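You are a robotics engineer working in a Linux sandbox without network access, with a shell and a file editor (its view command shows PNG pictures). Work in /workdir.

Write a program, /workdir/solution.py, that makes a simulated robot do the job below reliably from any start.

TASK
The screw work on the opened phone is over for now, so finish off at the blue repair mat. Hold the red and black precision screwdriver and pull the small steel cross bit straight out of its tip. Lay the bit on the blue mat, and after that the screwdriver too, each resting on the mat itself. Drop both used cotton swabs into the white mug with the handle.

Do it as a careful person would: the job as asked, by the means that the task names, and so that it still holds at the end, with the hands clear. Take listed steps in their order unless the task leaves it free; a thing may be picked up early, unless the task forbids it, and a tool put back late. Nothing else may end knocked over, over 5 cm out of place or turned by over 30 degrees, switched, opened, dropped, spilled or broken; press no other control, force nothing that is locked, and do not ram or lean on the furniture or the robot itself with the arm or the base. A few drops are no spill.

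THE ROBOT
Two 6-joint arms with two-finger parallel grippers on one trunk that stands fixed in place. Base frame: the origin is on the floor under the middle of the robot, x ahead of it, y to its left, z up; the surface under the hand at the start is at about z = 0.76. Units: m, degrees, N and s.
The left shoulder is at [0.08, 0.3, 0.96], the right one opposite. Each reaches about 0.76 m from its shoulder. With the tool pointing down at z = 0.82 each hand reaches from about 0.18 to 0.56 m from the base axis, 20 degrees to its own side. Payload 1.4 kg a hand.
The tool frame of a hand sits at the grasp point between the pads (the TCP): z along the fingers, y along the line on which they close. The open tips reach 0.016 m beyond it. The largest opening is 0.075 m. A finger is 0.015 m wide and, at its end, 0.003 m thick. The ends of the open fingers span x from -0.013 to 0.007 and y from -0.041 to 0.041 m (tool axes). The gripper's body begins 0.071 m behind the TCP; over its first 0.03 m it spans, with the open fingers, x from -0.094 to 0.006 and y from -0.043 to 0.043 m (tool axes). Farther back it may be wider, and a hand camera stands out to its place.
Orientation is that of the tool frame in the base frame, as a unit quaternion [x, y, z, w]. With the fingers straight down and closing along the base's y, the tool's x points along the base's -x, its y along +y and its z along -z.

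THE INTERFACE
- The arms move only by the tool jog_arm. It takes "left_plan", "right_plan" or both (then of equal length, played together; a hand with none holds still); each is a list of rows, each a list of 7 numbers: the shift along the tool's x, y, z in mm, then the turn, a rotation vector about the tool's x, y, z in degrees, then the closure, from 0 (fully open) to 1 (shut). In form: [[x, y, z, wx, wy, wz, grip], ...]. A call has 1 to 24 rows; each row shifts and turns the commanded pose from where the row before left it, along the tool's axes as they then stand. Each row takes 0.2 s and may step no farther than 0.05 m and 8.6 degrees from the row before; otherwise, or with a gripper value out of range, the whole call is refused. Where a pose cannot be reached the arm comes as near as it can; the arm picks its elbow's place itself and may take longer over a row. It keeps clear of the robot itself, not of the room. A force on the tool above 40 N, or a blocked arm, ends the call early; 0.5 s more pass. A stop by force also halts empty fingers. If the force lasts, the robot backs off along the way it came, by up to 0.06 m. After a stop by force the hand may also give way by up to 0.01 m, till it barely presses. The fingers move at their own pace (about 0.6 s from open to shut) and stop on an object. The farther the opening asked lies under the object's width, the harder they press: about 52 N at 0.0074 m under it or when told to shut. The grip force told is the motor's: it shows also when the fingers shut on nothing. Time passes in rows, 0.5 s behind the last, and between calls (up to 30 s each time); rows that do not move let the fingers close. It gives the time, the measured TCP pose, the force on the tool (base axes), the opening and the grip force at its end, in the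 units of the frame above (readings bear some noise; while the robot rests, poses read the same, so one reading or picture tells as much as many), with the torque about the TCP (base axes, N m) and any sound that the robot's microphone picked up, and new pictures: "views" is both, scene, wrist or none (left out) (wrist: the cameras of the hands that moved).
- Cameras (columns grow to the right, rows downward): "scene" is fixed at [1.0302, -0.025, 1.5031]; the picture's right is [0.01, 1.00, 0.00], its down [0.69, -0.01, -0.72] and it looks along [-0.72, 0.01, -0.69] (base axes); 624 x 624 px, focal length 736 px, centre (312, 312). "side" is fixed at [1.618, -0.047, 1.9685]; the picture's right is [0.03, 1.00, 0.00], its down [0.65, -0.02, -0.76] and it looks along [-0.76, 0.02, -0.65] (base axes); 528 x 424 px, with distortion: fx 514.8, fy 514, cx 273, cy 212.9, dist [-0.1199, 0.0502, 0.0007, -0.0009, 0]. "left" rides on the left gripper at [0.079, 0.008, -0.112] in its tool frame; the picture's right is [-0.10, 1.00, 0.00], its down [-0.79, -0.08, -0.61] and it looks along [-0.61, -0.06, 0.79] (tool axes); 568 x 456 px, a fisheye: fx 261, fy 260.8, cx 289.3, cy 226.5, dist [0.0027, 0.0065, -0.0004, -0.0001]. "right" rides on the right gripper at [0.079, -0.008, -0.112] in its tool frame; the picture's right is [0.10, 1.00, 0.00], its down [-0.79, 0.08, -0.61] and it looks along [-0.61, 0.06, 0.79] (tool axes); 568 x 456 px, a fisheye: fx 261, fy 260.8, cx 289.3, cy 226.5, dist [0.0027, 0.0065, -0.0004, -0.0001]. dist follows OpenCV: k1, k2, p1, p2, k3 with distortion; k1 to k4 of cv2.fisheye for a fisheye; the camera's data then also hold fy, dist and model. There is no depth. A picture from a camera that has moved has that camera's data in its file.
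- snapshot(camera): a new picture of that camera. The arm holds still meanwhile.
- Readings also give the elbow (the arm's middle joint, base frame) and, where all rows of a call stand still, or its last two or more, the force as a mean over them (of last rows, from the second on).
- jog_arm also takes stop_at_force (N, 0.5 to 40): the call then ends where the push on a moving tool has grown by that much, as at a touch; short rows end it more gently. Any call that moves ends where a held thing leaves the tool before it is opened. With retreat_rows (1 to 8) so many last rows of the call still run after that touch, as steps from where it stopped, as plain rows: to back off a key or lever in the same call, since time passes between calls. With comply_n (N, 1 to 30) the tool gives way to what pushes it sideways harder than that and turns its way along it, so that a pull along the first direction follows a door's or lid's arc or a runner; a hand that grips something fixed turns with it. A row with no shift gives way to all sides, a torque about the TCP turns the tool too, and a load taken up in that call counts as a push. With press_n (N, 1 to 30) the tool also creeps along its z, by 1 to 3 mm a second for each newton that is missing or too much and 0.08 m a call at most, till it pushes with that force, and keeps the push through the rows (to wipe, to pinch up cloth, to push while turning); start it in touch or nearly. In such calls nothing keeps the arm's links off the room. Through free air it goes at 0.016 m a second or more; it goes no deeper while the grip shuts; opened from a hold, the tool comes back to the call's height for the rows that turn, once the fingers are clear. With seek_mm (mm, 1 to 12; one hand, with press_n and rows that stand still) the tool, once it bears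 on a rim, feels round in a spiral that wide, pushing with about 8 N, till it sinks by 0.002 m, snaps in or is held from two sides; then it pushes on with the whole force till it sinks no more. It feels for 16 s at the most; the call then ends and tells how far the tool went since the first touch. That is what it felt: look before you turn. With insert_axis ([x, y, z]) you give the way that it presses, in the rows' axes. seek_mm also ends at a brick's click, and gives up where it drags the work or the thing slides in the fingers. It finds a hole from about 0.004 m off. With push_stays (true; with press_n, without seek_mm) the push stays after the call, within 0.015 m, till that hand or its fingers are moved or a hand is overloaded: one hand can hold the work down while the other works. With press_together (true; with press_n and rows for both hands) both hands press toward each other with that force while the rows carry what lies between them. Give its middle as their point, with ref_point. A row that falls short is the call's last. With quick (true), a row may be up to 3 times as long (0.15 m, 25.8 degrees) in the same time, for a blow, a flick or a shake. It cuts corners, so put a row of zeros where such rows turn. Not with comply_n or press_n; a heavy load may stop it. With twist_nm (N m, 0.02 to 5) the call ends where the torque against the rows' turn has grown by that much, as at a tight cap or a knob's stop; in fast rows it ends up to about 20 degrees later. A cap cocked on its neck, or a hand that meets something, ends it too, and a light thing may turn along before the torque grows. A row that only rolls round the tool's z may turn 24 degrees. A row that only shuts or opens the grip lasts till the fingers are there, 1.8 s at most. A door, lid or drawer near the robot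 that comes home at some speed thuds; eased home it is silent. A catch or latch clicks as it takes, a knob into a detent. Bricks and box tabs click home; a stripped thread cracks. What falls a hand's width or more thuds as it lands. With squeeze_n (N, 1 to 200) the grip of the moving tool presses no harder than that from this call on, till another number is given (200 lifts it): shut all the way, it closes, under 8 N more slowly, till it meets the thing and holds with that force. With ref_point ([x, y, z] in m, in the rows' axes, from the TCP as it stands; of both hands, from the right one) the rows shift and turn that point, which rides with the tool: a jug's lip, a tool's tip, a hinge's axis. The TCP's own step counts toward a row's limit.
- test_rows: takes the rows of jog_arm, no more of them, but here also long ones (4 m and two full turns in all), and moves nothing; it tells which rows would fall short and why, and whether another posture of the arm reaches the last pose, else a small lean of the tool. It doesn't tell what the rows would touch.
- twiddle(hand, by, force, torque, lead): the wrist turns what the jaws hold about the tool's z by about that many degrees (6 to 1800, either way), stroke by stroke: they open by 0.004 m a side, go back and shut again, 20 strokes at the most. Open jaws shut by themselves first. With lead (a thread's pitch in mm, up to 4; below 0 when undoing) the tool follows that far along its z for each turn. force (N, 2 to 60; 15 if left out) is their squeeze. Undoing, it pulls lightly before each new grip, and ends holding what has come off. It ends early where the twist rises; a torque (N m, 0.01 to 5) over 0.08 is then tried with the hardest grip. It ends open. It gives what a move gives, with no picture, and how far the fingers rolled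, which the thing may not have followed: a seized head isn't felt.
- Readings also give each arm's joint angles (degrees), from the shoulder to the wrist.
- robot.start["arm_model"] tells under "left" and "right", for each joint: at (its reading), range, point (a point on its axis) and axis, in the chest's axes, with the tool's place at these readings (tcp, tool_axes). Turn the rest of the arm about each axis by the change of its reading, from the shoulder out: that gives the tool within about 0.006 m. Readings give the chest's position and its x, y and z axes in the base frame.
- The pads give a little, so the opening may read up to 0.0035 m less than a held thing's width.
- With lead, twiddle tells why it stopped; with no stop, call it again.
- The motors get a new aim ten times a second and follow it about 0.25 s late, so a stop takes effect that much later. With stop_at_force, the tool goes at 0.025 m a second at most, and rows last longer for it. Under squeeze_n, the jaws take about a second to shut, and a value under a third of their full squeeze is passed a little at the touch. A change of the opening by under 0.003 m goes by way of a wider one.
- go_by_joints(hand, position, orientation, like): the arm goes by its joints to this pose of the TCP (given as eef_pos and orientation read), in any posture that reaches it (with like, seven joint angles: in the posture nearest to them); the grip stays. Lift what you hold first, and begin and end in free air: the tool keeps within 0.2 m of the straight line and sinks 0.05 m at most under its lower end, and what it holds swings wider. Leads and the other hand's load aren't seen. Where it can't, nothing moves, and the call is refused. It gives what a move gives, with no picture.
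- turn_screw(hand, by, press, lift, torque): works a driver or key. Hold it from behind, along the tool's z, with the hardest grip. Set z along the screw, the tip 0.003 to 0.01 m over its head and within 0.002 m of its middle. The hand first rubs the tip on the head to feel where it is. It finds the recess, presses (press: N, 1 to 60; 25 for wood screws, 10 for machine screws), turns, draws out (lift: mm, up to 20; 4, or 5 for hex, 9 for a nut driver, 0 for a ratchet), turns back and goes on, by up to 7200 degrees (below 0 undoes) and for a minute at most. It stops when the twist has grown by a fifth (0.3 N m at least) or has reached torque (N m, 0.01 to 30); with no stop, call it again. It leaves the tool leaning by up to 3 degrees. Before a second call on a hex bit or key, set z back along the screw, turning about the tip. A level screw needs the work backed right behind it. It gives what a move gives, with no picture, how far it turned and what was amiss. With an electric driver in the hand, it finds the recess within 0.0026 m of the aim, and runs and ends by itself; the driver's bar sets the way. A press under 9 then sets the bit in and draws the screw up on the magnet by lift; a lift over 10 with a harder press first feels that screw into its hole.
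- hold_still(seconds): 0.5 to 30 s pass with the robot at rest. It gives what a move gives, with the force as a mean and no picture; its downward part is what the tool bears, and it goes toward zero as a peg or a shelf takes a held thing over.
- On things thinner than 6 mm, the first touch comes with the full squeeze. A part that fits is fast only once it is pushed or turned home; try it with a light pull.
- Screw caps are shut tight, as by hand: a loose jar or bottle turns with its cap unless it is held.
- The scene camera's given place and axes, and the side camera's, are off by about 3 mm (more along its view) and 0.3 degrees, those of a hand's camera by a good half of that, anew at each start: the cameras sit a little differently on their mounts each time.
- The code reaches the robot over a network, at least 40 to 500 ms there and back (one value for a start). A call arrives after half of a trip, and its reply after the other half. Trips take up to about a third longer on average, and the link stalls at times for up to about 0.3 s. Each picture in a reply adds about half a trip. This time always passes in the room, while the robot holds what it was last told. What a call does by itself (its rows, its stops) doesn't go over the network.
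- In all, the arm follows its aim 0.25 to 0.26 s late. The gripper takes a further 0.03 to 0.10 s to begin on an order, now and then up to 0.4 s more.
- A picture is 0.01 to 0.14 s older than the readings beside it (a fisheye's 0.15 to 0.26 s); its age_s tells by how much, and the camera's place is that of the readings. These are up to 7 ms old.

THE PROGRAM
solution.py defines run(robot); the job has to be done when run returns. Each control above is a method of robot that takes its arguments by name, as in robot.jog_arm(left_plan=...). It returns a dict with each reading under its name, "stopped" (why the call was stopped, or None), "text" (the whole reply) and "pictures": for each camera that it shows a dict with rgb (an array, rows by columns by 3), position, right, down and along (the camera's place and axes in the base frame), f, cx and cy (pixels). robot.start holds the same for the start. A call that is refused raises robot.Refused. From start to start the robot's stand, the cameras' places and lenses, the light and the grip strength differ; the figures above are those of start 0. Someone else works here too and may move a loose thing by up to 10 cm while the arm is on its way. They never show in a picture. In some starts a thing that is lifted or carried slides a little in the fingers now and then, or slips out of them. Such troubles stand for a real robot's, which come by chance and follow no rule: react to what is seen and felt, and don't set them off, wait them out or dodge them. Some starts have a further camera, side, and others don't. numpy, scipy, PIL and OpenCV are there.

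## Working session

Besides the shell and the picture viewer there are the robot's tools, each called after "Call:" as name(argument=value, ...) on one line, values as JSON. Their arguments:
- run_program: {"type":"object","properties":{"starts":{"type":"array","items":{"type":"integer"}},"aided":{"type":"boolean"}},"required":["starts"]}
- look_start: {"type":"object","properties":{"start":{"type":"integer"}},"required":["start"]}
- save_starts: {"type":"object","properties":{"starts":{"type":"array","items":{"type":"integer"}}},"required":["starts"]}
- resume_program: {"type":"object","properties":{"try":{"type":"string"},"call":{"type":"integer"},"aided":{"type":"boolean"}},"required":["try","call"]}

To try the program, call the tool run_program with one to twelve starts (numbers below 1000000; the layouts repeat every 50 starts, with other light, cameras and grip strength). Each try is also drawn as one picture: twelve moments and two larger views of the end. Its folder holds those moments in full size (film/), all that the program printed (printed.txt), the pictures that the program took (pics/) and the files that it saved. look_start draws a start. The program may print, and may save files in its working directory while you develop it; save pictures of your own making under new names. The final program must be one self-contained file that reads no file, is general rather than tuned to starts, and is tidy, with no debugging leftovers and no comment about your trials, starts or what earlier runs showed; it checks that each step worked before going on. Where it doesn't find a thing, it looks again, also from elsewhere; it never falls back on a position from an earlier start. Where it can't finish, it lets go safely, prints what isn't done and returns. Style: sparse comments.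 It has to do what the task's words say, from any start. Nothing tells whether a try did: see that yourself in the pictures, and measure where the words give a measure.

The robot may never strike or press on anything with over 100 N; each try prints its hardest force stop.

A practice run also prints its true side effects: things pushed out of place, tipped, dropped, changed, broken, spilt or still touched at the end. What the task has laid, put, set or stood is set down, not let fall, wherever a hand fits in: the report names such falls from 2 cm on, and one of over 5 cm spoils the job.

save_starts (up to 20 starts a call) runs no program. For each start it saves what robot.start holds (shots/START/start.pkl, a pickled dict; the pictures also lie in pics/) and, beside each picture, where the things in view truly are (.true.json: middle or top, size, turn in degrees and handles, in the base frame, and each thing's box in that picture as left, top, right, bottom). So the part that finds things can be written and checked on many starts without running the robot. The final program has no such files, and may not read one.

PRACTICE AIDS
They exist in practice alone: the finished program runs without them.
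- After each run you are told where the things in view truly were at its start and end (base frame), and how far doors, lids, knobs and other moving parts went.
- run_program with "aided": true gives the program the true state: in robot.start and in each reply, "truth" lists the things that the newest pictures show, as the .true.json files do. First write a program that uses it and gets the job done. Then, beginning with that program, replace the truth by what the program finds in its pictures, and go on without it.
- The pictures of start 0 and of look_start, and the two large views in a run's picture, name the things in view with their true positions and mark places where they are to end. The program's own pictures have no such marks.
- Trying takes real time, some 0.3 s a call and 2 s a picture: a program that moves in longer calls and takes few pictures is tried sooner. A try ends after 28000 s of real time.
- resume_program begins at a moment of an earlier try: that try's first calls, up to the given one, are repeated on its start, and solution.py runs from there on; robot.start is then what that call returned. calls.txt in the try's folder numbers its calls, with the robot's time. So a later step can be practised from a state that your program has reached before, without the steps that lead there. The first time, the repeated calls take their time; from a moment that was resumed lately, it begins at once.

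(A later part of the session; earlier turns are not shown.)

Call:
run_program(starts=[1021,5322,17423,48224,90125,123426,250027,333328,471129,600030,777731,999932], aided=false)

```text
start 1021: the program ran to its end; ended at 39 s after 22 calls; force stops 0; side effects: driver is still touched; picture: runs/032_start1021/film.png
truly, at the start (base frame, m): precision screwdriver middle [0.327, -0.166, 0.772], turned 10.0 degrees; silicone repair mat middle [0.468, 0.078, 0.763], turned -90.0 degrees; used cotton swab middle [0.509, 0.087, 0.765], turned -69.0 degrees; mug middle [0.708, 0.054, 0.808], turned -90.0 degrees; used cotton swab middle [0.47, 0.149, 0.765], turned 147.0 degrees; pry pick middle [0.41, 0.398, 0.855], turned -80.0 degrees; plastic spacer frame middle [0.445, 0.388, 0.857], turned -100.0 degrees; foam pad case lid middle [0.428, 0.395, 0.851], turned to -0.0 degrees (shut 0.0, open 170.0); black foam pad middle [0.428, 0.395, 0.837], turned -109.0 degrees; foam pad case middle [0.428, 0.395, 0.84], turned -109.0 degrees; pry pick case lid middle [0.432, 0.411, 0.873], turned to -0.0 degrees (shut 0.0, open 170.0); pry pick case middle [0.432, 0.411, 0.862], turned -109.0 degrees; thin black cable middle [0.373, -0.25, 0.763]; cracker middle [0.471, -0.365, 0.789], turned -133.0 degrees; cracker middle [0.47, -0.362, 0.784], turned -129.0 degrees; plate middle [0.447, -0.368, 0.774], turned -90.0 degrees
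truly, at the end (base frame, m): precision screwdriver middle [0.327, -0.166, 0.772], turned 10.0 degrees; silicone repair mat middle [0.468, 0.078, 0.763], turned -90.0 degrees; used cotton swab middle [0.509, 0.087, 0.765], turned -69.0 degrees; mug middle [0.708, 0.054, 0.808], turned -90.0 degrees; used cotton swab middle [0.47, 0.149, 0.765], turned 147.0 degrees; screwdriver swivel cap middle [0.33, -0.233, 0.769], turned to 0.7 degrees (shut 0.0, open 360.0); cross bit middle [0.324, -0.108, 0.775], turned 10.0 degrees; star bit middle [0.428, 0.23, 0.765], turned 117.0 degrees; thin black cable middle [0.373, -0.25, 0.763]; back cover middle [0.389, 0.162, 0.769], turned 70.0 degrees; sensor ribbon middle [0.411, 0.103, 0.775]; scouring pad middle [0.549, 0.295, 0.77]; tiny screw middle [0.414, -0.059, 0.763], turned -60.0 degrees; job slip middle [0.573, 0.185, 0.764], its own corners [[0.553, 0.215, 0.763], [0.552, 0.155, 0.763], [0.592, 0.155, 0.763], [0.593, 0.215, 0.763]], 100% lying open; tweezer leaf middle [0.39, -0.039, 0.767], turned to 3.2 degrees (shut 3.0, open 0.0); bent tweezers middle [0.395, -0.031, 0.763], turned 41.0 degrees
truly, parts that move: foam pad case lid turns from 0 (shut) to 170 (open) degrees: -0 at the start, -0 to -0 on the way, -0 at the end; pry pick case lid turns from 0 (shut) to 170 (open) degrees: -0 at the start, -0 to -0 on the way, -0 at the end; multimeter box lid turns from 0 (shut) to 150 (open) degrees: -0 at the start, -0 to -0 on the way, -0 at the end; screwdriver swivel cap turns from 0 (shut) to 360 (open) degrees: 0 at the start, 0 to 0.7 on the way, 0.7 at the end; tweezer leaf turns from 3 (shut) to 0 (open) degrees: 3.2 at the start, 3.2 to 3.2 on the way, 3.2 at the end
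Traceback (most recent call last):
  File "solution.py", line 1540, in run
    _run(_L)
    ~~~~^^^^
  File "solution.py", line 1471, in run
    done["pull the bit"] = job.attempt(job.pull_bit, 8)
                           ~~~~~~~~~~~^^^^^^^^^^^^^^^^^
  File "solution.py", line 1449, in attempt
    step()
    ~~~~^^
  File "solution.py", line 1516, in new
    try: r = old(*a, **k)
             ~~~^^^^^^^^^
  File "solution.py", line 1221, in pull_bit
    self.take_screwdriver()
    ~~~~~~~~~~~~~~~~~~~~~^^
  File "solution.py", line 1516, in new
    try: r = old(*a, **k)
             ~~~^^^^^^^^^
  File "solution.py", line 1170, in take_screwdriver
    self.take(arm, screwdriver, self.plan_handle_grip, self.track_screwdriver,
    ~~~~~~~~~^^^^^^^^^^^^^^^^^^^^^^^^^^^^^^^^^^^^^^^^^^^^^^^^^^^^^^^^^^^^^^^^^
  File "solution.py", line 1520, in new
    after(r, b, *a, **k); return r
    ~~~~~^^^^^^^^^^^^^^^
TypeError: <lambda>() got an unexpected keyword argument 'force'

start 5322: the program ran to its end; ended at 41 s after 23 calls; force stops 0; side effects: driver is still touched; picture: runs/032_start5322/film.png
truly, at the start (base frame, m): precision screwdriver middle [0.227, -0.216, 0.772], turned 10.0 degrees; silicone repair mat middle [0.368, 0.028, 0.763], turned -90.0 degrees; used cotton swab middle [0.409, 0.037, 0.765], turned -69.0 degrees; mug middle [0.608, 0.004, 0.808], turned -90.0 degrees; used cotton swab middle [0.37, 0.099, 0.765], turned 147.0 degrees; plastic spacer frame middle [0.345, 0.338, 0.857], turned -100.0 degrees; foam pad case lid middle [0.328, 0.345, 0.851], turned to -0.0 degrees (shut 0.0, open 170.0); pry pick case lid middle [0.332, 0.361, 0.873], turned to -0.0 degrees (shut 0.0, open 170.0); pry pick case middle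 [0.332, 0.361, 0.862], turned -109.0 degrees; solder paste box middle [0.437, 0.351, 0.815], turned -81.0 degrees; black foam pad middle [0.328, 0.345, 0.837], turned -109.0 degrees; foam pad case middle [0.328, 0.345, 0.84], turned -109.0 degrees; pry pick middle [0.362, 0.389, 0.855], turned -10.0 degrees; pry pick middle [0.31, 0.348, 0.855], turned -80.0 degrees; pry pick middle [0.315, 0.387, 0.855], turned 60.0 degrees; black extension lead middle [0.401, -0.278, 0.765]
truly, at the end (base frame, m): precision screwdriver middle [0.226, -0.216, 0.773], turned 8.0 degrees; silicone repair mat middle [0.368, 0.028, 0.763], turned -90.0 degrees; used cotton swab middle [0.409, 0.037, 0.765], turned -69.0 degrees; mug middle [0.608, 0.004, 0.808], turned -90.0 degrees; used cotton swab middle [0.37, 0.099, 0.765], turned 147.0 degrees; screwdriver swivel cap middle [0.228, -0.283, 0.769], turned to -5.8 degrees (shut 0.0, open 360.0); cross bit middle [0.225, -0.158, 0.775], turned 8.0 degrees; star bit middle [0.328, 0.18, 0.765], turned 117.0 degrees; thin black cable middle [0.273, -0.3, 0.763]; back cover middle [0.289, 0.112, 0.769], turned 70.0 degrees; sensor ribbon middle [0.311, 0.053, 0.775]; scouring pad middle [0.449, 0.245, 0.77]; tiny screw middle [0.36, -0.168, 0.765], turned 0.0 degrees; job slip middle [0.473, 0.135, 0.764], its own corners [[0.453, 0.165, 0.763], [0.452, 0.105, 0.763], [0.492, 0.105, 0.763], [0.493, 0.165, 0.763]], 100% lying open; tiny screw middle [0.314, -0.109, 0.763], turned -60.0 degrees; tweezer leaf middle [0.29, -0.089, 0.767], turned to 3.2 degrees (shut 3.0, open 0.0)
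truly, parts that move: foam pad case lid turns from 0 (shut) to 170 (open) degrees: -0 at the start, -0 to -0 on the way, -0 at the end; pry pick case lid turns from 0 (shut) to 170 (open) degrees: -0 at the start, -0 to -0 on the way, -0 at the end; multimeter box lid turns from 0 (shut) to 150 (open) degrees: -0 at the start, -0 to -0 on the way, -0 at the end; tweezer leaf turns from 3 (shut) to 0 (open) degrees: 3.2 at the start, 3.2 to 3.2 on the way, 3.2 at the end; screwdriver swivel cap turns from 0 (shut) to 360 (open) degrees: 0 at the start, -5.8 to 0 on the way, -5.8 at the end
Traceback (most recent call last):
  File "solution.py", line 1540, in run
    _run(_L)
    ~~~~^^^^
  File "solution.py", line 1471, in run
    done["pull the bit"] = job.attempt(job.pull_bit, 8)
                           ~~~~~~~~~~~^^^^^^^^^^^^^^^^^
  File "solution.py", line 1449, in attempt
    step()
    ~~~~^^
  File "solution.py", line 1516, in new
    try: r = old(*a, **k)
             ~~~^^^^^^^^^
  File "solution.py", line 1221, in pull_bit
    self.take_screwdriver()
    ~~~~~~~~~~~~~~~~~~~~~^^
  File "solution.py", line 1516, in new
    try: r = old(*a, **k)
             ~~~^^^^^^^^^
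  File "solution.py", line 1170, in take_screwdriver
    self.take(arm, screwdriver, self.plan_handle_grip, self.track_screwdriver,
    ~~~~~~~~~^^^^^^^^^^^^^^^^^^^^^^^^^^^^^^^^^^^^^^^^^^^^^^^^^^^^^^^^^^^^^^^^^
  File "solution.py", line 1520, in new
    after(r, b, *a, **k); return r
    ~~~~~^^^^^^^^^^^^^^^
TypeError: <lambda>() got an unexpected keyword argument 'force'

start 17423: the program ran to its end; ended at 35 s after 23 calls; force stops 0; side effects: driver is still touched; picture: runs/032_start17423/film.png
truly, at the start (base frame, m): precision screwdriver middle [0.227, -0.166, 0.772], turned 10.0 degrees; silicone repair mat middle [0.368, 0.078, 0.763], turned -90.0 degrees; used cotton swab middle [0.409, 0.087, 0.765], turned -69.0 degrees; mug middle [0.608, 0.054, 0.808], turned -90.0 degrees; used cotton swab middle [0.37, 0.149, 0.765], turned 147.0 degrees; plastic spacer frame middle [0.345, 0.388, 0.857], turned -100.0 degrees; wrapper scrap middle [0.389, -0.35, 0.791], turned -131.0 degrees; cracker middle [0.371, -0.365, 0.789], turned -133.0 degrees; foam pad case lid middle [0.328, 0.395, 0.851], turned to -0.0 degrees (shut 0.0, open 170.0); cracker middle [0.37, -0.362, 0.784], turned -129.0 degrees; cracker middle [0.37, -0.36, 0.78], turned -131.0 degrees; black foam pad middle [0.328, 0.395, 0.837], turned -109.0 degrees; scouring pad middle [0.449, 0.295, 0.77]; foam pad case middle [0.328, 0.395, 0.84], turned -109.0 degrees; cracker middle [0.369, -0.357, 0.775], turned -134.0 degrees; pry pick case lid middle [0.332, 0.411, 0.873], turned to -0.0 degrees (shut 0.0, open 170.0)
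truly, at the end (base frame, m): precision screwdriver middle [0.226, -0.166, 0.773], turned 8.0 degrees; silicone repair mat middle [0.368, 0.078, 0.763], turned -90.0 degrees; used cotton swab middle [0.409, 0.087, 0.765], turned -69.0 degrees; mug middle [0.608, 0.054, 0.808], turned -90.0 degrees; used cotton swab middle [0.37, 0.149, 0.765], turned 147.0 degrees; screwdriver swivel cap middle [0.227, -0.233, 0.769], turned to -2.1 degrees (shut 0.0, open 360.0); cross bit middle [0.225, -0.108, 0.775], turned 8.0 degrees; star bit middle [0.328, 0.23, 0.765], turned 117.0 degrees; thin black cable middle [0.273, -0.25, 0.763]; back cover middle [0.289, 0.162, 0.769], turned 70.0 degrees; sensor ribbon middle [0.311, 0.103, 0.775]; job slip middle [0.473, 0.185, 0.764], its own corners [[0.453, 0.215, 0.763], [0.452, 0.155, 0.763], [0.492, 0.155, 0.763], [0.493, 0.215, 0.763]], 100% lying open; scouring pad middle [0.449, 0.295, 0.77]; tiny screw middle [0.314, -0.059, 0.763], turned -60.0 degrees; battery bracket middle [0.338, 0.071, 0.77], turned -90.0 degrees; tweezer leaf middle [0.29, -0.039, 0.767], turned to 3.2 degrees (shut 3.0, open 0.0)
truly, parts that move: foam pad case lid turns from 0 (shut) to 170 (open) degrees: -0 at the start, -0 to -0 on the way, -0 at the end; pry pick case lid turns from 0 (shut) to 170 (open) degrees: -0 at the start, -0 to -0 on the way, -0 at the end; tweezer leaf turns from 3 (shut) to 0 (open) degrees: 3.2 at the start, 3.2 to 3.2 on the way, 3.2 at the end; screwdriver swivel cap turns from 0 (shut) to 360 (open) degrees: 0 at the start, -2.1 to 0 on the way, -2.1 at the end
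Traceback (most recent call last):
  File "solution.py", line 1540, in run
    _run(_L)
    ~~~~^^^^
  File "solution.py", line 1471, in run
    done["pull the bit"] = job.attempt(job.pull_bit, 8)
                           ~~~~~~~~~~~^^^^^^^^^^^^^^^^^
  File "solution.py", line 1449, in attempt
    step()
    ~~~~^^
  File "solution.py", line 1516, in new
    try: r = old(*a, **k)
             ~~~^^^^^^^^^
  File "solution.py", line 1221, in pull_bit
    self.take_screwdriver()
    ~~~~~~~~~~~~~~~~~~~~~^^
  File "solution.py", line 1516, in new
    try: r = old(*a, **k)
             ~~~^^^^^^^^^
  File "solution.py", line 1170, in take_screwdriver
    self.take(arm, screwdriver, self.plan_handle_grip, self.track_screwdriver,
    ~~~~~~~~~^^^^^^^^^^^^^^^^^^^^^^^^^^^^^^^^^^^^^^^^^^^^^^^^^^^^^^^^^^^^^^^^^
  File "solution.py", line 1520, in new
    after(r, b, *a, **k); return r
    ~~~~~^^^^^^^^^^^^^^^
TypeError: <lambda>() got an unexpected keyword argument 'force'

start 48224: the program ran to its end; ended at 35 s after 23 calls; force stops 0; side effects: driver is still touched; picture: runs/032_start48224/film.png
truly, at the start (base frame, m): precision screwdriver middle [0.277, -0.166, 0.772], turned 10.0 degrees; silicone repair mat middle [0.418, 0.078, 0.763], turned -90.0 degrees; used cotton swab middle [0.459, 0.087, 0.765], turned -69.0 degrees; mug middle [0.658, 0.054, 0.808], turned -90.0 degrees; used cotton swab middle [0.42, 0.149, 0.765], turned 147.0 degrees; wrapper scrap middle [0.439, -0.35, 0.791], turned -131.0 degrees; pry pick middle [0.36, 0.398, 0.855], turned -80.0 degrees; cracker middle [0.421, -0.365, 0.789], turned -133.0 degrees; cracker middle [0.42, -0.362, 0.784], turned -129.0 degrees; cracker middle [0.42, -0.36, 0.78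], turned -131.0 degrees; cracker middle [0.419, -0.357, 0.775], turned -134.0 degrees; foam pad case lid middle [0.378, 0.395, 0.851], turned to -0.0 degrees (shut 0.0, open 170.0); cracker middle [0.419, -0.355, 0.771], turned -131.0 degrees; plastic spacer frame middle [0.395, 0.388, 0.857], turned -100.0 degrees; cracker middle [0.418, -0.352, 0.766], turned -131.0 degrees; plate middle [0.397, -0.368, 0.774], turned -90.0 degrees
truly, at the end (base frame, m): precision screwdriver middle [0.276, -0.166, 0.773], turned 7.0 degrees; silicone repair mat middle [0.418, 0.078, 0.763], turned -90.0 degrees; used cotton swab middle [0.459, 0.087, 0.765], turned -69.0 degrees; mug middle [0.658, 0.054, 0.808], turned -90.0 degrees; used cotton swab middle [0.42, 0.149, 0.765], turned 147.0 degrees; screwdriver swivel cap middle [0.277, -0.233, 0.769], turned to -6.7 degrees (shut 0.0, open 360.0); cross bit middle [0.276, -0.107, 0.775], turned 7.0 degrees; star bit middle [0.378, 0.23, 0.765], turned 117.0 degrees; thin black cable middle [0.323, -0.25, 0.763]; back cover middle [0.339, 0.162, 0.769], turned 70.0 degrees; sensor ribbon middle [0.361, 0.103, 0.775]; scouring pad middle [0.499, 0.295, 0.77]; job slip middle [0.523, 0.185, 0.764], its own corners [[0.503, 0.215, 0.763], [0.502, 0.155, 0.763], [0.542, 0.155, 0.763], [0.543, 0.215, 0.763]], 100% lying open; tiny screw middle [0.41, -0.118, 0.765], turned 0.0 degrees; tiny screw middle [0.364, -0.059, 0.763], turned -60.0 degrees; battery bracket middle [0.388, 0.071, 0.77], turned -90.0 degrees
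truly, parts that move: foam pad case lid turns from 0 (shut) to 170 (open) degrees: -0 at the start, -0 to -0 on the way, -0 at the end; pry pick case lid turns from 0 (shut) to 170 (open) degrees: -0 at the start, -0 to -0 on the way, -0 at the end; tweezer leaf turns from 3 (shut) to 0 (open) degrees: 3.2 at the start, 3.2 to 3.2 on the way, 3.2 at the end; screwdriver swivel cap turns from 0 (shut) to 360 (open) degrees: 0 at the start, -6.7 to 0 on the way, -6.7 at the end
Traceback (most recent call last):
  File "solution.py", line 1540, in run
    _run(_L)
    ~~~~^^^^
  File "solution.py", line 1471, in run
    done["pull the bit"] = job.attempt(job.pull_bit, 8)
                           ~~~~~~~~~~~^^^^^^^^^^^^^^^^^
  File "solution.py", line 1449, in attempt
    step()
    ~~~~^^
  File "solution.py", line 1516, in new
    try: r = old(*a, **k)
             ~~~^^^^^^^^^
  File "solution.py", line 1221, in pull_bit
    self.take_screwdriver()
    ~~~~~~~~~~~~~~~~~~~~~^^
  File "solution.py", line 1516, in new
    try: r = old(*a, **k)
             ~~~^^^^^^^^^
  File "solution.py", line 1170, in take_screwdriver
    self.take(arm, screwdriver, self.plan_handle_grip, self.track_screwdriver,
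    ~~~~~~~~~^^^^^^^^^^^^^^^^^^^^^^^^^^^^^^^^^^^^^^^^^^^^^^^^^^^^^^^^^^^^^^^^^
  File "solution.py", line 1520, in new
    after(r, b, *a, **k); return r
    ~~~~~^^^^^^^^^^^^^^^
TypeError: <lambda>() got an unexpected keyword argument 'force'

start 90125: the program ran to its end; ended at 33 s after 23 calls; force stops 0; side effects: driver is still touched; picture: runs/032_start90125/film.png
truly, at the start (base frame, m): precision screwdriver middle [0.327, -0.166, 0.772], turned 10.0 degrees; silicone repair mat middle [0.468, 0.078, 0.763], turned -90.0 degrees; used cotton swab middle [0.509, 0.087, 0.765], turned -69.0 degrees; mug middle [0.708, 0.054, 0.808], turned -90.0 degrees; used cotton swab middle [0.47, 0.149, 0.765], turned 147.0 degrees; pry pick middle [0.41, 0.398, 0.855], turned -80.0 degrees; plastic spacer frame middle [0.445, 0.388, 0.857], turned -100.0 degrees; foam pad case lid middle [0.428, 0.395, 0.851], turned to -0.0 degrees (shut 0.0, open 170.0); black foam pad middle [0.428, 0.395, 0.837], turned -109.0 degrees; foam pad case middle [0.428, 0.395, 0.84], turned -109.0 degrees; pry pick case lid middle [0.432, 0.411, 0.873], turned to -0.0 degrees (shut 0.0, open 170.0); pry pick case middle [0.432, 0.411, 0.862], turned -109.0 degrees; thin black cable middle [0.373, -0.25, 0.763]; cracker middle [0.471, -0.365, 0.789], turned -133.0 degrees; pry pick middle [0.415, 0.437, 0.855], turned 60.0 degrees; cracker middle [0.47, -0.362, 0.784], turned -129.0 degrees
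truly, at the end (base frame, m): precision screwdriver middle [0.326, -0.166, 0.772], turned 8.0 degrees; silicone repair mat middle [0.468, 0.078, 0.763], turned -90.0 degrees; used cotton swab middle [0.509, 0.087, 0.765], turned -69.0 degrees; mug middle [0.708, 0.054, 0.808], turned -90.0 degrees; used cotton swab middle [0.47, 0.149, 0.765], turned 147.0 degrees; screwdriver swivel cap middle [0.327, -0.233, 0.769], turned to -1.1 degrees (shut 0.0, open 360.0); cross bit middle [0.325, -0.107, 0.775], turned 8.0 degrees; star bit middle [0.428, 0.23, 0.765], turned 117.0 degrees; thin black cable middle [0.373, -0.25, 0.763]; back cover middle [0.389, 0.162, 0.769], turned 70.0 degrees; sensor ribbon middle [0.411, 0.103, 0.775]; scouring pad middle [0.549, 0.295, 0.77]; job slip middle [0.573, 0.185, 0.764], its own corners [[0.553, 0.215, 0.763], [0.552, 0.155, 0.763], [0.592, 0.155, 0.763], [0.593, 0.215, 0.763]], 100% lying open; tiny screw middle [0.414, -0.059, 0.763], turned -60.0 degrees; tweezer leaf middle [0.39, -0.039, 0.767], turned to 3.2 degrees (shut 3.0, open 0.0); bent tweezers middle [0.395, -0.031, 0.763], turned 41.0 degrees
truly, parts that move: foam pad case lid turns from 0 (shut) to 170 (open) degrees: -0 at the start, -0 to -0 on the way, -0 at the end; pry pick case lid turns from 0 (shut) to 170 (open) degrees: -0 at the start, -0 to -0 on the way, -0 at the end; multimeter box lid turns from 0 (shut) to 150 (open) degrees: -0 at the start, -0 to -0 on the way, -0 at the end; tweezer leaf turns from 3 (shut) to 0 (open) degrees: 3.2 at the start, 3.2 to 3.2 on the way, 3.2 at the end; screwdriver swivel cap turns from 0 (shut) to 360 (open) degrees: 0 at the start, -1.1 to 0 on the way, -1.1 at the end
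Traceback (most recent call last):
  File "solution.py", line 1540, in run
    _run(_L)
    ~~~~^^^^
  File "solution.py", line 1471, in run
    done["pull the bit"] = job.attempt(job.pull_bit, 8)
                           ~~~~~~~~~~~^^^^^^^^^^^^^^^^^
  File "solution.py", line 1449, in attempt
    step()
    ~~~~^^
  File "solution.py", line 1516, in new
    try: r = old(*a, **k)
             ~~~^^^^^^^^^
  File "solution.py", line 1221, in pull_bit
    self.take_screwdriver()
    ~~~~~~~~~~~~~~~~~~~~~^^
  File "solution.py", line 1516, in new
    try: r = old(*a, **k)
             ~~~^^^^^^^^^
  File "solution.py", line 1170, in take_screwdriver
    self.take(arm, screwdriver, self.plan_handle_grip, self.track_screwdriver,
    ~~~~~~~~~^^^^^^^^^^^^^^^^^^^^^^^^^^^^^^^^^^^^^^^^^^^^^^^^^^^^^^^^^^^^^^^^^
  File "solution.py", line 1520, in new
    after(r, b, *a, **k); return r
    ~~~~~^^^^^^^^^^^^^^^
TypeError: <lambda>() got an unexpected keyword argument 'force'

start 123426: the program ran to its end; ended at 38 s after 24 calls; force stops 0; side effects: driver is still touched; picture: runs/032_start123426/film.png
truly, at the start (base frame, m): precision screwdriver middle [0.227, -0.216, 0.772], turned 10.0 degrees; silicone repair mat middle [0.368, 0.028, 0.763], turned -90.0 degrees; used cotton swab middle [0.409, 0.037, 0.765], turned -69.0 degrees; mug middle [0.608, 0.004, 0.808], turned -90.0 degrees; used cotton swab middle [0.37, 0.099, 0.765], turned 147.0 degrees; plastic spacer frame middle [0.345, 0.338, 0.857], turned -100.0 degrees; foam pad case lid middle [0.328, 0.345, 0.851], turned to -0.0 degrees (shut 0.0, open 170.0); pry pick case lid middle [0.332, 0.361, 0.873], turned to -0.0 degrees (shut 0.0, open 170.0); pry pick case middle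 [0.332, 0.361, 0.862], turned -109.0 degrees; solder paste box middle [0.437, 0.351, 0.815], turned -81.0 degrees; black foam pad middle [0.328, 0.345, 0.837], turned -109.0 degrees; foam pad case middle [0.328, 0.345, 0.84], turned -109.0 degrees; pry pick middle [0.362, 0.389, 0.855], turned -10.0 degrees; pry pick middle [0.31, 0.348, 0.855], turned -80.0 degrees; pry pick middle [0.315, 0.387, 0.855], turned 60.0 degrees; black extension lead middle [0.401, -0.278, 0.765]
truly, at the end (base frame, m): precision screwdriver middle [0.227, -0.216, 0.772], turned 9.0 degrees; silicone repair mat middle [0.368, 0.028, 0.763], turned -90.0 degrees; used cotton swab middle [0.409, 0.037, 0.765], turned -69.0 degrees; mug middle [0.608, 0.004, 0.808], turned -90.0 degrees; used cotton swab middle [0.37, 0.099, 0.765], turned 147.0 degrees; screwdriver swivel cap middle [0.229, -0.283, 0.769], turned to -2.7 degrees (shut 0.0, open 360.0); cross bit middle [0.224, -0.157, 0.775], turned 9.0 degrees; star bit middle [0.328, 0.18, 0.765], turned 117.0 degrees; thin black cable middle [0.273, -0.3, 0.763]; back cover middle [0.289, 0.112, 0.769], turned 70.0 degrees; sensor ribbon middle [0.311, 0.053, 0.775]; scouring pad middle [0.449, 0.245, 0.77]; tiny screw middle [0.36, -0.168, 0.765], turned 0.0 degrees; job slip middle [0.473, 0.135, 0.764], its own corners [[0.453, 0.165, 0.763], [0.452, 0.105, 0.763], [0.492, 0.105, 0.763], [0.493, 0.165, 0.763]], 100% lying open; tiny screw middle [0.314, -0.109, 0.763], turned -60.0 degrees; tweezer leaf middle [0.29, -0.089, 0.767], turned to 3.2 degrees (shut 3.0, open 0.0)
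truly, parts that move: foam pad case lid turns from 0 (shut) to 170 (open) degrees: -0 at the start, -0 to -0 on the way, -0 at the end; pry pick case lid turns from 0 (shut) to 170 (open) degrees: -0 at the start, -0 to -0 on the way, -0 at the end; multimeter box lid turns from 0 (shut) to 150 (open) degrees: -0 at the start, -0 to -0 on the way, -0 at the end; tweezer leaf turns from 3 (shut) to 0 (open) degrees: 3.2 at the start, 3.2 to 3.2 on the way, 3.2 at the end; screwdriver swivel cap turns from 0 (shut) to 360 (open) degrees: 0 at the start, -2.7 to 0 on the way, -2.7 at the end
Traceback (most recent call last):
  File "solution.py", line 1540, in run
    _run(_L)
    ~~~~^^^^
  File "solution.py", line 1471, in run
    done["pull the bit"] = job.attempt(job.pull_bit, 8)
                           ~~~~~~~~~~~^^^^^^^^^^^^^^^^^
  File "solution.py", line 1449, in attempt
    step()
    ~~~~^^
  File "solution.py", line 1516, in new
    try: r = old(*a, **k)
             ~~~^^^^^^^^^
  File "solution.py", line 1221, in pull_bit
    self.take_screwdriver()
    ~~~~~~~~~~~~~~~~~~~~~^^
  File "solution.py", line 1516, in new
    try: r = old(*a, **k)
             ~~~^^^^^^^^^
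  File "solution.py", line 1170, in take_screwdriver
    self.take(arm, screwdriver, self.plan_handle_grip, self.track_screwdriver,
    ~~~~~~~~~^^^^^^^^^^^^^^^^^^^^^^^^^^^^^^^^^^^^^^^^^^^^^^^^^^^^^^^^^^^^^^^^^
  File "solution.py", line 1520, in new
    after(r, b, *a, **k); return r
    ~~~~~^^^^^^^^^^^^^^^
TypeError: <lambda>() got an unexpected keyword argument 'force'

start 250027: the program ran to its end; ended at 34 s after 23 calls; force stops 0; side effects: driver is still touched; picture: runs/032_start250027/film.png
truly, at the start (base frame, m): precision screwdriver middle [0.227, -0.166, 0.772], turned 10.0 degrees; silicone repair mat middle [0.368, 0.078, 0.763], turned -90.0 degrees; used cotton swab middle [0.409, 0.087, 0.765], turned -69.0 degrees; mug middle [0.608, 0.054, 0.808], turned -90.0 degrees; used cotton swab middle [0.37, 0.149, 0.765], turned 147.0 degrees; plastic spacer frame middle [0.345, 0.388, 0.857], turned -100.0 degrees; wrapper scrap middle [0.389, -0.35, 0.791], turned -131.0 degrees; cracker middle [0.371, -0.365, 0.789], turned -133.0 degrees; cracker middle [0.37, -0.362, 0.784], turned -129.0 degrees; foam pad case lid middle [0.328, 0.395, 0.851], turned to -0.0 degrees (shut 0.0, open 170.0); cracker middle [0.37, -0.36, 0.78], turned -131.0 degrees; scouring pad middle [0.449, 0.295, 0.77]; cracker middle [0.369, -0.357, 0.775], turned -134.0 degrees; black foam pad middle [0.328, 0.395, 0.837], turned -109.0 degrees; foam pad case middle [0.328, 0.395, 0.84], turned -109.0 degrees; pry pick case lid middle [0.332, 0.411, 0.873], turned to -0.0 degrees (shut 0.0, open 170.0)
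truly, at the end (base frame, m): precision screwdriver middle [0.227, -0.166, 0.772], turned 12.0 degrees; silicone repair mat middle [0.368, 0.078, 0.763], turned -90.0 degrees; used cotton swab middle [0.409, 0.087, 0.765], turned -69.0 degrees; mug middle [0.608, 0.054, 0.808], turned -90.0 degrees; used cotton swab middle [0.37, 0.149, 0.765], turned 147.0 degrees; screwdriver swivel cap middle [0.233, -0.232, 0.769], turned to -1.4 degrees (shut 0.0, open 360.0); cross bit middle [0.222, -0.108, 0.775], turned 12.0 degrees; star bit middle [0.328, 0.23, 0.765], turned 117.0 degrees; thin black cable middle [0.273, -0.25, 0.763]; back cover middle [0.289, 0.162, 0.769], turned 70.0 degrees; sensor ribbon middle [0.311, 0.103, 0.775]; scouring pad middle [0.449, 0.295, 0.77]; job slip middle [0.473, 0.185, 0.764], its own corners [[0.453, 0.215, 0.763], [0.452, 0.155, 0.763], [0.492, 0.155, 0.763], [0.493, 0.215, 0.763]], 100% lying open; tiny screw middle [0.314, -0.059, 0.763], turned -60.0 degrees; tweezer leaf middle [0.29, -0.039, 0.767], turned to 3.2 degrees (shut 3.0, open 0.0); bent tweezers middle [0.295, -0.031, 0.763], turned 41.0 degrees
truly, parts that move: foam pad case lid turns from 0 (shut) to 170 (open) degrees: -0 at the start, -0 to -0 on the way, -0 at the end; pry pick case lid turns from 0 (shut) to 170 (open) degrees: -0 at the start, -0 to -0 on the way, -0 at the end; tweezer leaf turns from 3 (shut) to 0 (open) degrees: 3.2 at the start, 3.2 to 3.2 on the way, 3.2 at the end; screwdriver swivel cap turns from 0 (shut) to 360 (open) degrees: 0 at the start, -1.4 to 0 on the way, -1.4 at the end
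Traceback (most recent call last):
  File "solution.py", line 1540, in run
    _run(_L)
    ~~~~^^^^
  File "solution.py", line 1471, in run
    done["pull the bit"] = job.attempt(job.pull_bit, 8)
                           ~~~~~~~~~~~^^^^^^^^^^^^^^^^^
  File "solution.py", line 1449, in attempt
    step()
    ~~~~^^
  File "solution.py", line 1516, in new
    try: r = old(*a, **k)
             ~~~^^^^^^^^^
  File "solution.py", line 1221, in pull_bit
    self.take_screwdriver()
    ~~~~~~~~~~~~~~~~~~~~~^^
  File "solution.py", line 1516, in new
    try: r = old(*a, **k)
             ~~~^^^^^^^^^
  File "solution.py", line 1170, in take_screwdriver
    self.take(arm, screwdriver, self.plan_handle_grip, self.track_screwdriver,
    ~~~~~~~~~^^^^^^^^^^^^^^^^^^^^^^^^^^^^^^^^^^^^^^^^^^^^^^^^^^^^^^^^^^^^^^^^^
  File "solution.py", line 1520, in new
    after(r, b, *a, **k); return r
    ~~~~~^^^^^^^^^^^^^^^
TypeError: <lambda>() got an unexpected keyword argument 'force'

start 333328: the program ran to its end; ended at 40 s after 23 calls; force stops 0; side effects: driver is still touched; picture: runs/032_start333328/film.png
truly, at the start (base frame, m): precision screwdriver middle [0.277, -0.166, 0.772], turned 10.0 degrees; silicone repair mat middle [0.418, 0.078, 0.763], turned -90.0 degrees; used cotton swab middle [0.459, 0.087, 0.765], turned -69.0 degrees; mug middle [0.658, 0.054, 0.808], turned -90.0 degrees; used cotton swab middle [0.42, 0.149, 0.765], turned 147.0 degrees; pry pick middle [0.36, 0.398, 0.855], turned -80.0 degrees; wrapper scrap middle [0.439, -0.35, 0.791], turned -131.0 degrees; cracker middle [0.421, -0.365, 0.789], turned -133.0 degrees; cracker middle [0.42, -0.362, 0.784], turned -129.0 degrees; cracker middle [0.42, -0.36,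 0.78], turned -131.0 degrees; foam pad case lid middle [0.378, 0.395, 0.851], turned to -0.0 degrees (shut 0.0, open 170.0); cracker middle [0.419, -0.357, 0.775], turned -134.0 degrees; plastic spacer frame middle [0.395, 0.388, 0.857], turned -100.0 degrees; black foam pad middle [0.378, 0.395, 0.837], turned -109.0 degrees; foam pad case middle [0.378, 0.395, 0.84], turned -109.0 degrees; cracker middle [0.419, -0.355, 0.771], turned -131.0 degrees
truly, at the end (base frame, m): precision screwdriver middle [0.277, -0.166, 0.772], turned 10.0 degrees; silicone repair mat middle [0.418, 0.078, 0.763], turned -90.0 degrees; used cotton swab middle [0.459, 0.087, 0.765], turned -69.0 degrees; mug middle [0.658, 0.054, 0.808], turned -90.0 degrees; used cotton swab middle [0.42, 0.149, 0.765], turned 147.0 degrees; screwdriver swivel cap middle [0.28, -0.233, 0.769], turned to 1.1 degrees (shut 0.0, open 360.0); cross bit middle [0.273, -0.108, 0.775], turned 10.0 degrees; star bit middle [0.378, 0.23, 0.765], turned 117.0 degrees; thin black cable middle [0.323, -0.25, 0.763]; back cover middle [0.339, 0.162, 0.769], turned 70.0 degrees; sensor ribbon middle [0.361, 0.103, 0.775]; scouring pad middle [0.499, 0.295, 0.77]; job slip middle [0.523, 0.185, 0.764], its own corners [[0.503, 0.215, 0.763], [0.502, 0.155, 0.763], [0.542, 0.155, 0.763], [0.543, 0.215, 0.763]], 100% lying open; tiny screw middle [0.41, -0.118, 0.765], turned 0.0 degrees; tiny screw middle [0.364, -0.059, 0.763], turned -60.0 degrees; tweezer leaf middle [0.34, -0.039, 0.767], turned to 3.2 degrees (shut 3.0, open 0.0)
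truly, parts that move: foam pad case lid turns from 0 (shut) to 170 (open) degrees: -0 at the start, -0 to -0 on the way, -0 at the end; pry pick case lid turns from 0 (shut) to 170 (open) degrees: -0 at the start, -0 to -0 on the way, -0 at the end; tweezer leaf turns from 3 (shut) to 0 (open) degrees: 3.2 at the start, 3.2 to 3.2 on the way, 3.2 at the end; screwdriver swivel cap turns from 0 (shut) to 360 (open) degrees: 0 at the start, 0 to 1.1 on the way, 1.1 at the end
Traceback (most recent call last):
  File "solution.py", line 1540, in run
    _run(_L)
    ~~~~^^^^
  File "solution.py", line 1471, in run
    done["pull the bit"] = job.attempt(job.pull_bit, 8)
                           ~~~~~~~~~~~^^^^^^^^^^^^^^^^^
  File "solution.py", line 1449, in attempt
    step()
    ~~~~^^
  File "solution.py", line 1516, in new
    try: r = old(*a, **k)
             ~~~^^^^^^^^^
  File "solution.py", line 1221, in pull_bit
    self.take_screwdriver()
    ~~~~~~~~~~~~~~~~~~~~~^^
  File "solution.py", line 1516, in new
    try: r = old(*a, **k)
             ~~~^^^^^^^^^
  File "solution.py", line 1170, in take_screwdriver
    self.take(arm, screwdriver, self.plan_handle_grip, self.track_screwdriver,
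    ~~~~~~~~~^^^^^^^^^^^^^^^^^^^^^^^^^^^^^^^^^^^^^^^^^^^^^^^^^^^^^^^^^^^^^^^^^
  File "solution.py", line 1520, in new
    after(r, b, *a, **k); return r
    ~~~~~^^^^^^^^^^^^^^^
TypeError: <lambda>() got an unexpected keyword argument 'force'

start 471129: the program ran to its end; ended at 34 s after 24 calls; force stops 0; side effects: driver is still touched; picture: runs/032_start471129/film.png
truly, at the start (base frame, m): precision screwdriver middle [0.327, -0.166, 0.772], turned 10.0 degrees; silicone repair mat middle [0.468, 0.078, 0.763], turned -90.0 degrees; used cotton swab middle [0.509, 0.087, 0.765], turned -69.0 degrees; mug middle [0.708, 0.054, 0.808], turned -90.0 degrees; used cotton swab middle [0.47, 0.149, 0.765], turned 147.0 degrees; pry pick middle [0.41, 0.398, 0.855], turned -80.0 degrees; plastic spacer frame middle [0.445, 0.388, 0.857], turned -100.0 degrees; foam pad case lid middle [0.428, 0.395, 0.851], turned to -0.0 degrees (shut 0.0, open 170.0); black foam pad middle [0.428, 0.395, 0.837], turned -109.0 degrees; foam pad case middle [0.428, 0.395, 0.84], turned -109.0 degrees; pry pick case lid middle [0.432, 0.411, 0.873], turned to -0.0 degrees (shut 0.0, open 170.0); pry pick case middle [0.432, 0.411, 0.862], turned -109.0 degrees; cracker middle [0.471, -0.365, 0.789], turned -133.0 degrees; thin black cable middle [0.373, -0.25, 0.763]; cracker middle [0.47, -0.362, 0.784], turned -129.0 degrees; plate middle [0.447, -0.368, 0.774], turned -90.0 degrees
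truly, at the end (base frame, m): precision screwdriver middle [0.326, -0.166, 0.773], turned 8.0 degrees; silicone repair mat middle [0.468, 0.078, 0.763], turned -90.0 degrees; used cotton swab middle [0.509, 0.087, 0.765], turned -69.0 degrees; mug middle [0.708, 0.054, 0.808], turned -90.0 degrees; used cotton swab middle [0.47, 0.149, 0.765], turned 147.0 degrees; screwdriver swivel cap middle [0.328, -0.233, 0.769], turned to -7.5 degrees (shut 0.0, open 360.0); cross bit middle [0.325, -0.107, 0.775], turned 8.0 degrees; star bit middle [0.428, 0.23, 0.765], turned 117.0 degrees; thin black cable middle [0.373, -0.25, 0.763]; back cover middle [0.389, 0.162, 0.769], turned 70.0 degrees; sensor ribbon middle [0.411, 0.103, 0.775]; scouring pad middle [0.549, 0.295, 0.77]; job slip middle [0.573, 0.185, 0.764], its own corners [[0.553, 0.215, 0.763], [0.552, 0.155, 0.763], [0.592, 0.155, 0.763], [0.593, 0.215, 0.763]], 100% lying open; tiny screw middle [0.414, -0.059, 0.763], turned -60.0 degrees; tweezer leaf middle [0.39, -0.039, 0.767], turned to 3.2 degrees (shut 3.0, open 0.0); bent tweezers middle [0.395, -0.031, 0.763], turned 41.0 degrees
truly, parts that move: foam pad case lid turns from 0 (shut) to 170 (open) degrees: -0 at the start, -0 to -0 on the way, -0 at the end; pry pick case lid turns from 0 (shut) to 170 (open) degrees: -0 at the start, -0 to -0 on the way, -0 at the end; tweezer leaf turns from 3 (shut) to 0 (open) degrees: 3.2 at the start, 3.2 to 3.2 on the way, 3.2 at the end; screwdriver swivel cap turns from 0 (shut) to 360 (open) degrees: 0 at the start, -7.5 to 0 on the way, -7.5 at the end
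Traceback (most recent call last):
  File "solution.py", line 1540, in run
    _run(_L)
    ~~~~^^^^
  File "solution.py", line 1471, in run
    done["pull the bit"] = job.attempt(job.pull_bit, 8)
                           ~~~~~~~~~~~^^^^^^^^^^^^^^^^^
  File "solution.py", line 1449, in attempt
    step()
    ~~~~^^
  File "solution.py", line 1516, in new
    try: r = old(*a, **k)
             ~~~^^^^^^^^^
  File "solution.py", line 1221, in pull_bit
    self.take_screwdriver()
    ~~~~~~~~~~~~~~~~~~~~~^^
  File "solution.py", line 1516, in new
    try: r = old(*a, **k)
             ~~~^^^^^^^^^
  File "solution.py", line 1170, in take_screwdriver
    self.take(arm, screwdriver, self.plan_handle_grip, self.track_screwdriver,
    ~~~~~~~~~^^^^^^^^^^^^^^^^^^^^^^^^^^^^^^^^^^^^^^^^^^^^^^^^^^^^^^^^^^^^^^^^^
  File "solution.py", line 1520, in new
    after(r, b, *a, **k); return r
    ~~~~~^^^^^^^^^^^^^^^
TypeError: <lambda>() got an unexpected keyword argument 'force'

start 600030: the program ran to its end; ended at 36 s after 23 calls; force stops 0; side effects: driver is still touched; picture: runs/032_start600030/film.png
truly, at the start (base frame, m): precision screwdriver middle [0.227, -0.216, 0.772], turned 10.0 degrees; silicone repair mat middle [0.368, 0.028, 0.763], turned -90.0 degrees; used cotton swab middle [0.409, 0.037, 0.765], turned -69.0 degrees; mug middle [0.608, 0.004, 0.808], turned -90.0 degrees; used cotton swab middle [0.37, 0.099, 0.765], turned 147.0 degrees; plastic spacer frame middle [0.345, 0.338, 0.857], turned -100.0 degrees; foam pad case lid middle [0.328, 0.345, 0.851], turned to -0.0 degrees (shut 0.0, open 170.0); pry pick case lid middle [0.332, 0.361, 0.873], turned to -0.0 degrees (shut 0.0, open 170.0); pry pick case middle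 [0.332, 0.361, 0.862], turned -109.0 degrees; black foam pad middle [0.328, 0.345, 0.837], turned -109.0 degrees; solder paste box middle [0.437, 0.351, 0.815], turned -81.0 degrees; foam pad case middle [0.328, 0.345, 0.84], turned -109.0 degrees; pry pick middle [0.362, 0.389, 0.855], turned -10.0 degrees; pry pick middle [0.31, 0.348, 0.855], turned -80.0 degrees; pry pick middle [0.315, 0.387, 0.855], turned 60.0 degrees; black extension lead middle [0.401, -0.278, 0.765]
truly, at the end (base frame, m): precision screwdriver middle [0.227, -0.216, 0.772], turned 10.0 degrees; silicone repair mat middle [0.368, 0.028, 0.763], turned -90.0 degrees; used cotton swab middle [0.409, 0.037, 0.765], turned -69.0 degrees; mug middle [0.608, 0.004, 0.808], turned -90.0 degrees; used cotton swab middle [0.37, 0.099, 0.765], turned 147.0 degrees; screwdriver swivel cap middle [0.23, -0.283, 0.769], turned to -0.1 degrees (shut 0.0, open 360.0); cross bit middle [0.224, -0.157, 0.775], turned 10.0 degrees; star bit middle [0.328, 0.18, 0.765], turned 117.0 degrees; thin black cable middle [0.273, -0.3, 0.763]; back cover middle [0.289, 0.112, 0.769], turned 70.0 degrees; sensor ribbon middle [0.311, 0.053, 0.775]; scouring pad middle [0.449, 0.245, 0.77]; job slip middle [0.473, 0.135, 0.764], its own corners [[0.453, 0.165, 0.763], [0.452, 0.105, 0.763], [0.492, 0.105, 0.763], [0.493, 0.165, 0.763]], 100% lying open; tiny screw middle [0.314, -0.109, 0.763], turned -60.0 degrees; tweezer leaf middle [0.29, -0.089, 0.767], turned to 3.2 degrees (shut 3.0, open 0.0); bent tweezers middle [0.295, -0.081, 0.763], turned 41.0 degrees
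truly, parts that move: foam pad case lid turns from 0 (shut) to 170 (open) degrees: -0 at the start, -0 to -0 on the way, -0 at the end; pry pick case lid turns from 0 (shut) to 170 (open) degrees: -0 at the start, -0 to -0 on the way, -0 at the end; multimeter box lid turns from 0 (shut) to 150 (open) degrees: -0 at the start, -0 to -0 on the way, -0 at the end; tweezer leaf turns from 3 (shut) to 0 (open) degrees: 3.2 at the start, 3.2 to 3.2 on the way, 3.2 at the end; screwdriver swivel cap turns from 0 (shut) to 360 (open) degrees: 0 at the start, -0.1 to 0 on the way, -0.1 at the end
Traceback (most recent call last):
  File "solution.py", line 1540, in run
    _run(_L)
    ~~~~^^^^
  File "solution.py", line 1471, in run
    done["pull the bit"] = job.attempt(job.pull_bit, 8)
                           ~~~~~~~~~~~^^^^^^^^^^^^^^^^^
  File "solution.py", line 1449, in attempt
    step()
    ~~~~^^
  File "solution.py", line 1516, in new
    try: r = old(*a, **k)
             ~~~^^^^^^^^^
  File "solution.py", line 1221, in pull_bit
    self.take_screwdriver()
    ~~~~~~~~~~~~~~~~~~~~~^^
  File "solution.py", line 1516, in new
    try: r = old(*a, **k)
             ~~~^^^^^^^^^
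  File "solution.py", line 1170, in take_screwdriver
    self.take(arm, screwdriver, self.plan_handle_grip, self.track_screwdriver,
    ~~~~~~~~~^^^^^^^^^^^^^^^^^^^^^^^^^^^^^^^^^^^^^^^^^^^^^^^^^^^^^^^^^^^^^^^^^
  File "solution.py", line 1520, in new
    after(r, b, *a, **k); return r
    ~~~~~^^^^^^^^^^^^^^^
TypeError: <lambda>() got an unexpected keyword argument 'force'

start 777731: the program ran to its end; ended at 35 s after 24 calls; force stops 0; side effects: driver is still touched; picture: runs/032_start777731/film.png
truly, at the start (base frame, m): precision screwdriver middle [0.227, -0.166, 0.772], turned 10.0 degrees; silicone repair mat middle [0.368, 0.078, 0.763], turned -90.0 degrees; used cotton swab middle [0.409, 0.087, 0.765], turned -69.0 degrees; mug middle [0.608, 0.054, 0.808], turned -90.0 degrees; used cotton swab middle [0.37, 0.149, 0.765], turned 147.0 degrees; wrapper scrap middle [0.389, -0.35, 0.791], turned -131.0 degrees; plastic spacer frame middle [0.345, 0.388, 0.857], turned -100.0 degrees; cracker middle [0.371, -0.365, 0.789], turned -133.0 degrees; cracker middle [0.37, -0.362, 0.784], turned -129.0 degrees; cracker middle [0.37, -0.36, 0.78], turned -131.0 degrees; foam pad case lid middle [0.328, 0.395, 0.851], turned to -0.0 degrees (shut 0.0, open 170.0); cracker middle [0.369, -0.357, 0.775], turned -134.0 degrees; cracker middle [0.369, -0.355, 0.771], turned -131.0 degrees; pry pick case lid middle [0.332, 0.411, 0.873], turned to -0.0 degrees (shut 0.0, open 170.0); black foam pad middle [0.328, 0.395, 0.837], turned -109.0 degrees; foam pad case middle [0.328, 0.395, 0.84], turned -109.0 degrees
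truly, at the end (base frame, m): precision screwdriver middle [0.227, -0.166, 0.773], turned 11.0 degrees; silicone repair mat middle [0.368, 0.078, 0.763], turned -90.0 degrees; used cotton swab middle [0.409, 0.087, 0.765], turned -69.0 degrees; mug middle [0.608, 0.054, 0.808], turned -90.0 degrees; used cotton swab middle [0.37, 0.149, 0.765], turned 147.0 degrees; screwdriver swivel cap middle [0.233, -0.232, 0.769], turned to 1.4 degrees (shut 0.0, open 360.0); cross bit middle [0.222, -0.108, 0.775], turned 11.0 degrees; star bit middle [0.328, 0.23, 0.765], turned 117.0 degrees; thin black cable middle [0.273, -0.25, 0.763]; back cover middle [0.289, 0.162, 0.769], turned 70.0 degrees; sensor ribbon middle [0.311, 0.103, 0.775]; job slip middle [0.473, 0.185, 0.764], its own corners [[0.453, 0.215, 0.763], [0.452, 0.155, 0.763], [0.492, 0.155, 0.763], [0.493, 0.215, 0.763]], 100% lying open; scouring pad middle [0.449, 0.295, 0.77]; tiny screw middle [0.314, -0.059, 0.763], turned -60.0 degrees; battery bracket middle [0.338, 0.071, 0.77], turned -90.0 degrees; tweezer leaf middle [0.29, -0.039, 0.767], turned to 3.2 degrees (shut 3.0, open 0.0)
truly, parts that move: foam pad case lid turns from 0 (shut) to 170 (open) degrees: -0 at the start, -0 to -0 on the way, -0 at the end; pry pick case lid turns from 0 (shut) to 170 (open) degrees: -0 at the start, -0 to -0 on the way, -0 at the end; tweezer leaf turns from 3 (shut) to 0 (open) degrees: 3.2 at the start, 3.2 to 3.2 on the way, 3.2 at the end; screwdriver swivel cap turns from 0 (shut) to 360 (open) degrees: 0 at the start, 0 to 1.4 on the way, 1.4 at the end
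Traceback (most recent call last):
  File "solution.py", line 1540, in run
    _run(_L)
    ~~~~^^^^
  File "solution.py", line 1471, in run
    done["pull the bit"] = job.attempt(job.pull_bit, 8)
                           ~~~~~~~~~~~^^^^^^^^^^^^^^^^^
  File "solution.py", line 1449, in attempt
    step()
    ~~~~^^
  File "solution.py", line 1516, in new
    try: r = old(*a, **k)
             ~~~^^^^^^^^^
  File "solution.py", line 1221, in pull_bit
    self.take_screwdriver()
    ~~~~~~~~~~~~~~~~~~~~~^^
  File "solution.py", line 1516, in new
    try: r = old(*a, **k)
             ~~~^^^^^^^^^
  File "solution.py", line 1170, in take_screwdriver
    self.take(arm, screwdriver, self.plan_handle_grip, self.track_screwdriver,
    ~~~~~~~~~^^^^^^^^^^^^^^^^^^^^^^^^^^^^^^^^^^^^^^^^^^^^^^^^^^^^^^^^^^^^^^^^^
  File "solution.py", line 1520, in new
    after(r, b, *a, **k); return r
    ~~~~~^^^^^^^^^^^^^^^
TypeError: <lambda>() got an unexpected keyword argument 'force'

start 999932: the program ran to its end; ended at 36 s after 22 calls; force stops 0; side effects: driver is still touched; picture: runs/032_start999932/film.png
truly, at the start (base frame, m): precision screwdriver middle [0.277, -0.166, 0.772], turned 10.0 degrees; silicone repair mat middle [0.418, 0.078, 0.763], turned -90.0 degrees; used cotton swab middle [0.459, 0.087, 0.765], turned -69.0 degrees; mug middle [0.658, 0.054, 0.808], turned -90.0 degrees; used cotton swab middle [0.42, 0.149, 0.765], turned 147.0 degrees; pry pick middle [0.36, 0.398, 0.855], turned -80.0 degrees; wrapper scrap middle [0.439, -0.35, 0.791], turned -131.0 degrees; cracker middle [0.421, -0.365, 0.789], turned -133.0 degrees; foam pad case lid middle [0.378, 0.395, 0.851], turned to -0.0 degrees (shut 0.0, open 170.0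); cracker middle [0.42, -0.362, 0.784], turned -129.0 degrees; cracker middle [0.42, -0.36, 0.78], turned -131.0 degrees; plastic spacer frame middle [0.395, 0.388, 0.857], turned -100.0 degrees; black foam pad middle [0.378, 0.395, 0.837], turned -109.0 degrees; foam pad case middle [0.378, 0.395, 0.84], turned -109.0 degrees; cracker middle [0.419, -0.357, 0.775], turned -134.0 degrees; cracker middle [0.419, -0.355, 0.771], turned -131.0 degrees
truly, at the end (base frame, m): precision screwdriver middle [0.276, -0.166, 0.773], turned 9.0 degrees; silicone repair mat middle [0.418, 0.078, 0.763], turned -90.0 degrees; used cotton swab middle [0.459, 0.087, 0.765], turned -69.0 degrees; mug middle [0.658, 0.054, 0.808], turned -90.0 degrees; used cotton swab middle [0.42, 0.149, 0.765], turned 147.0 degrees; screwdriver swivel cap middle [0.278, -0.233, 0.769], turned to -4.9 degrees (shut 0.0, open 360.0); cross bit middle [0.275, -0.107, 0.775], turned 9.0 degrees; star bit middle [0.378, 0.23, 0.765], turned 117.0 degrees; thin black cable middle [0.323, -0.25, 0.763]; back cover middle [0.339, 0.162, 0.769], turned 70.0 degrees; sensor ribbon middle [0.361, 0.103, 0.775]; tiny screw middle [0.41, -0.118, 0.765], turned 0.0 degrees; scouring pad middle [0.499, 0.295, 0.77]; tiny screw middle [0.364, -0.059, 0.763], turned -60.0 degrees; job slip middle [0.523, 0.185, 0.764], its own corners [[0.503, 0.215, 0.763], [0.502, 0.155, 0.763], [0.542, 0.155, 0.763], [0.543, 0.215, 0.763]], 100% lying open; tweezer leaf middle [0.34, -0.039, 0.767], turned to 3.2 degrees (shut 3.0, open 0.0)
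truly, parts that move: foam pad case lid turns from 0 (shut) to 170 (open) degrees: -0 at the start, -0 to -0 on the way, -0 at the end; pry pick case lid turns from 0 (shut) to 170 (open) degrees: -0 at the start, -0 to -0 on the way, -0 at the end; tweezer leaf turns from 3 (shut) to 0 (open) degrees: 3.2 at the start, 3.2 to 3.2 on the way, 3.2 at the end; screwdriver swivel cap turns from 0 (shut) to 360 (open) degrees: 0 at the start, -4.9 to 0 on the way, -4.9 at the end
Traceback (most recent call last):
  File "solution.py", line 1540, in run
    _run(_L)
    ~~~~^^^^
  File "solution.py", line 1471, in run
    done["pull the bit"] = job.attempt(job.pull_bit, 8)
                           ~~~~~~~~~~~^^^^^^^^^^^^^^^^^
  File "solution.py", line 1449, in attempt
    step()
    ~~~~^^
  File "solution.py", line 1516, in new
    try: r = old(*a, **k)
             ~~~^^^^^^^^^
  File "solution.py", line 1221, in pull_bit
    self.take_screwdriver()
    ~~~~~~~~~~~~~~~~~~~~~^^
  File "solution.py", line 1516, in new
    try: r = old(*a, **k)
             ~~~^^^^^^^^^
  File "solution.py", line 1170, in take_screwdriver
    self.take(arm, screwdriver, self.plan_handle_grip, self.track_screwdriver,
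    ~~~~~~~~~^^^^^^^^^^^^^^^^^^^^^^^^^^^^^^^^^^^^^^^^^^^^^^^^^^^^^^^^^^^^^^^^^
  File "solution.py", line 1520, in new
    after(r, b, *a, **k); return r
    ~~~~~^^^^^^^^^^^^^^^
TypeError: <lambda>() got an unexpected keyword argument 'force'
```

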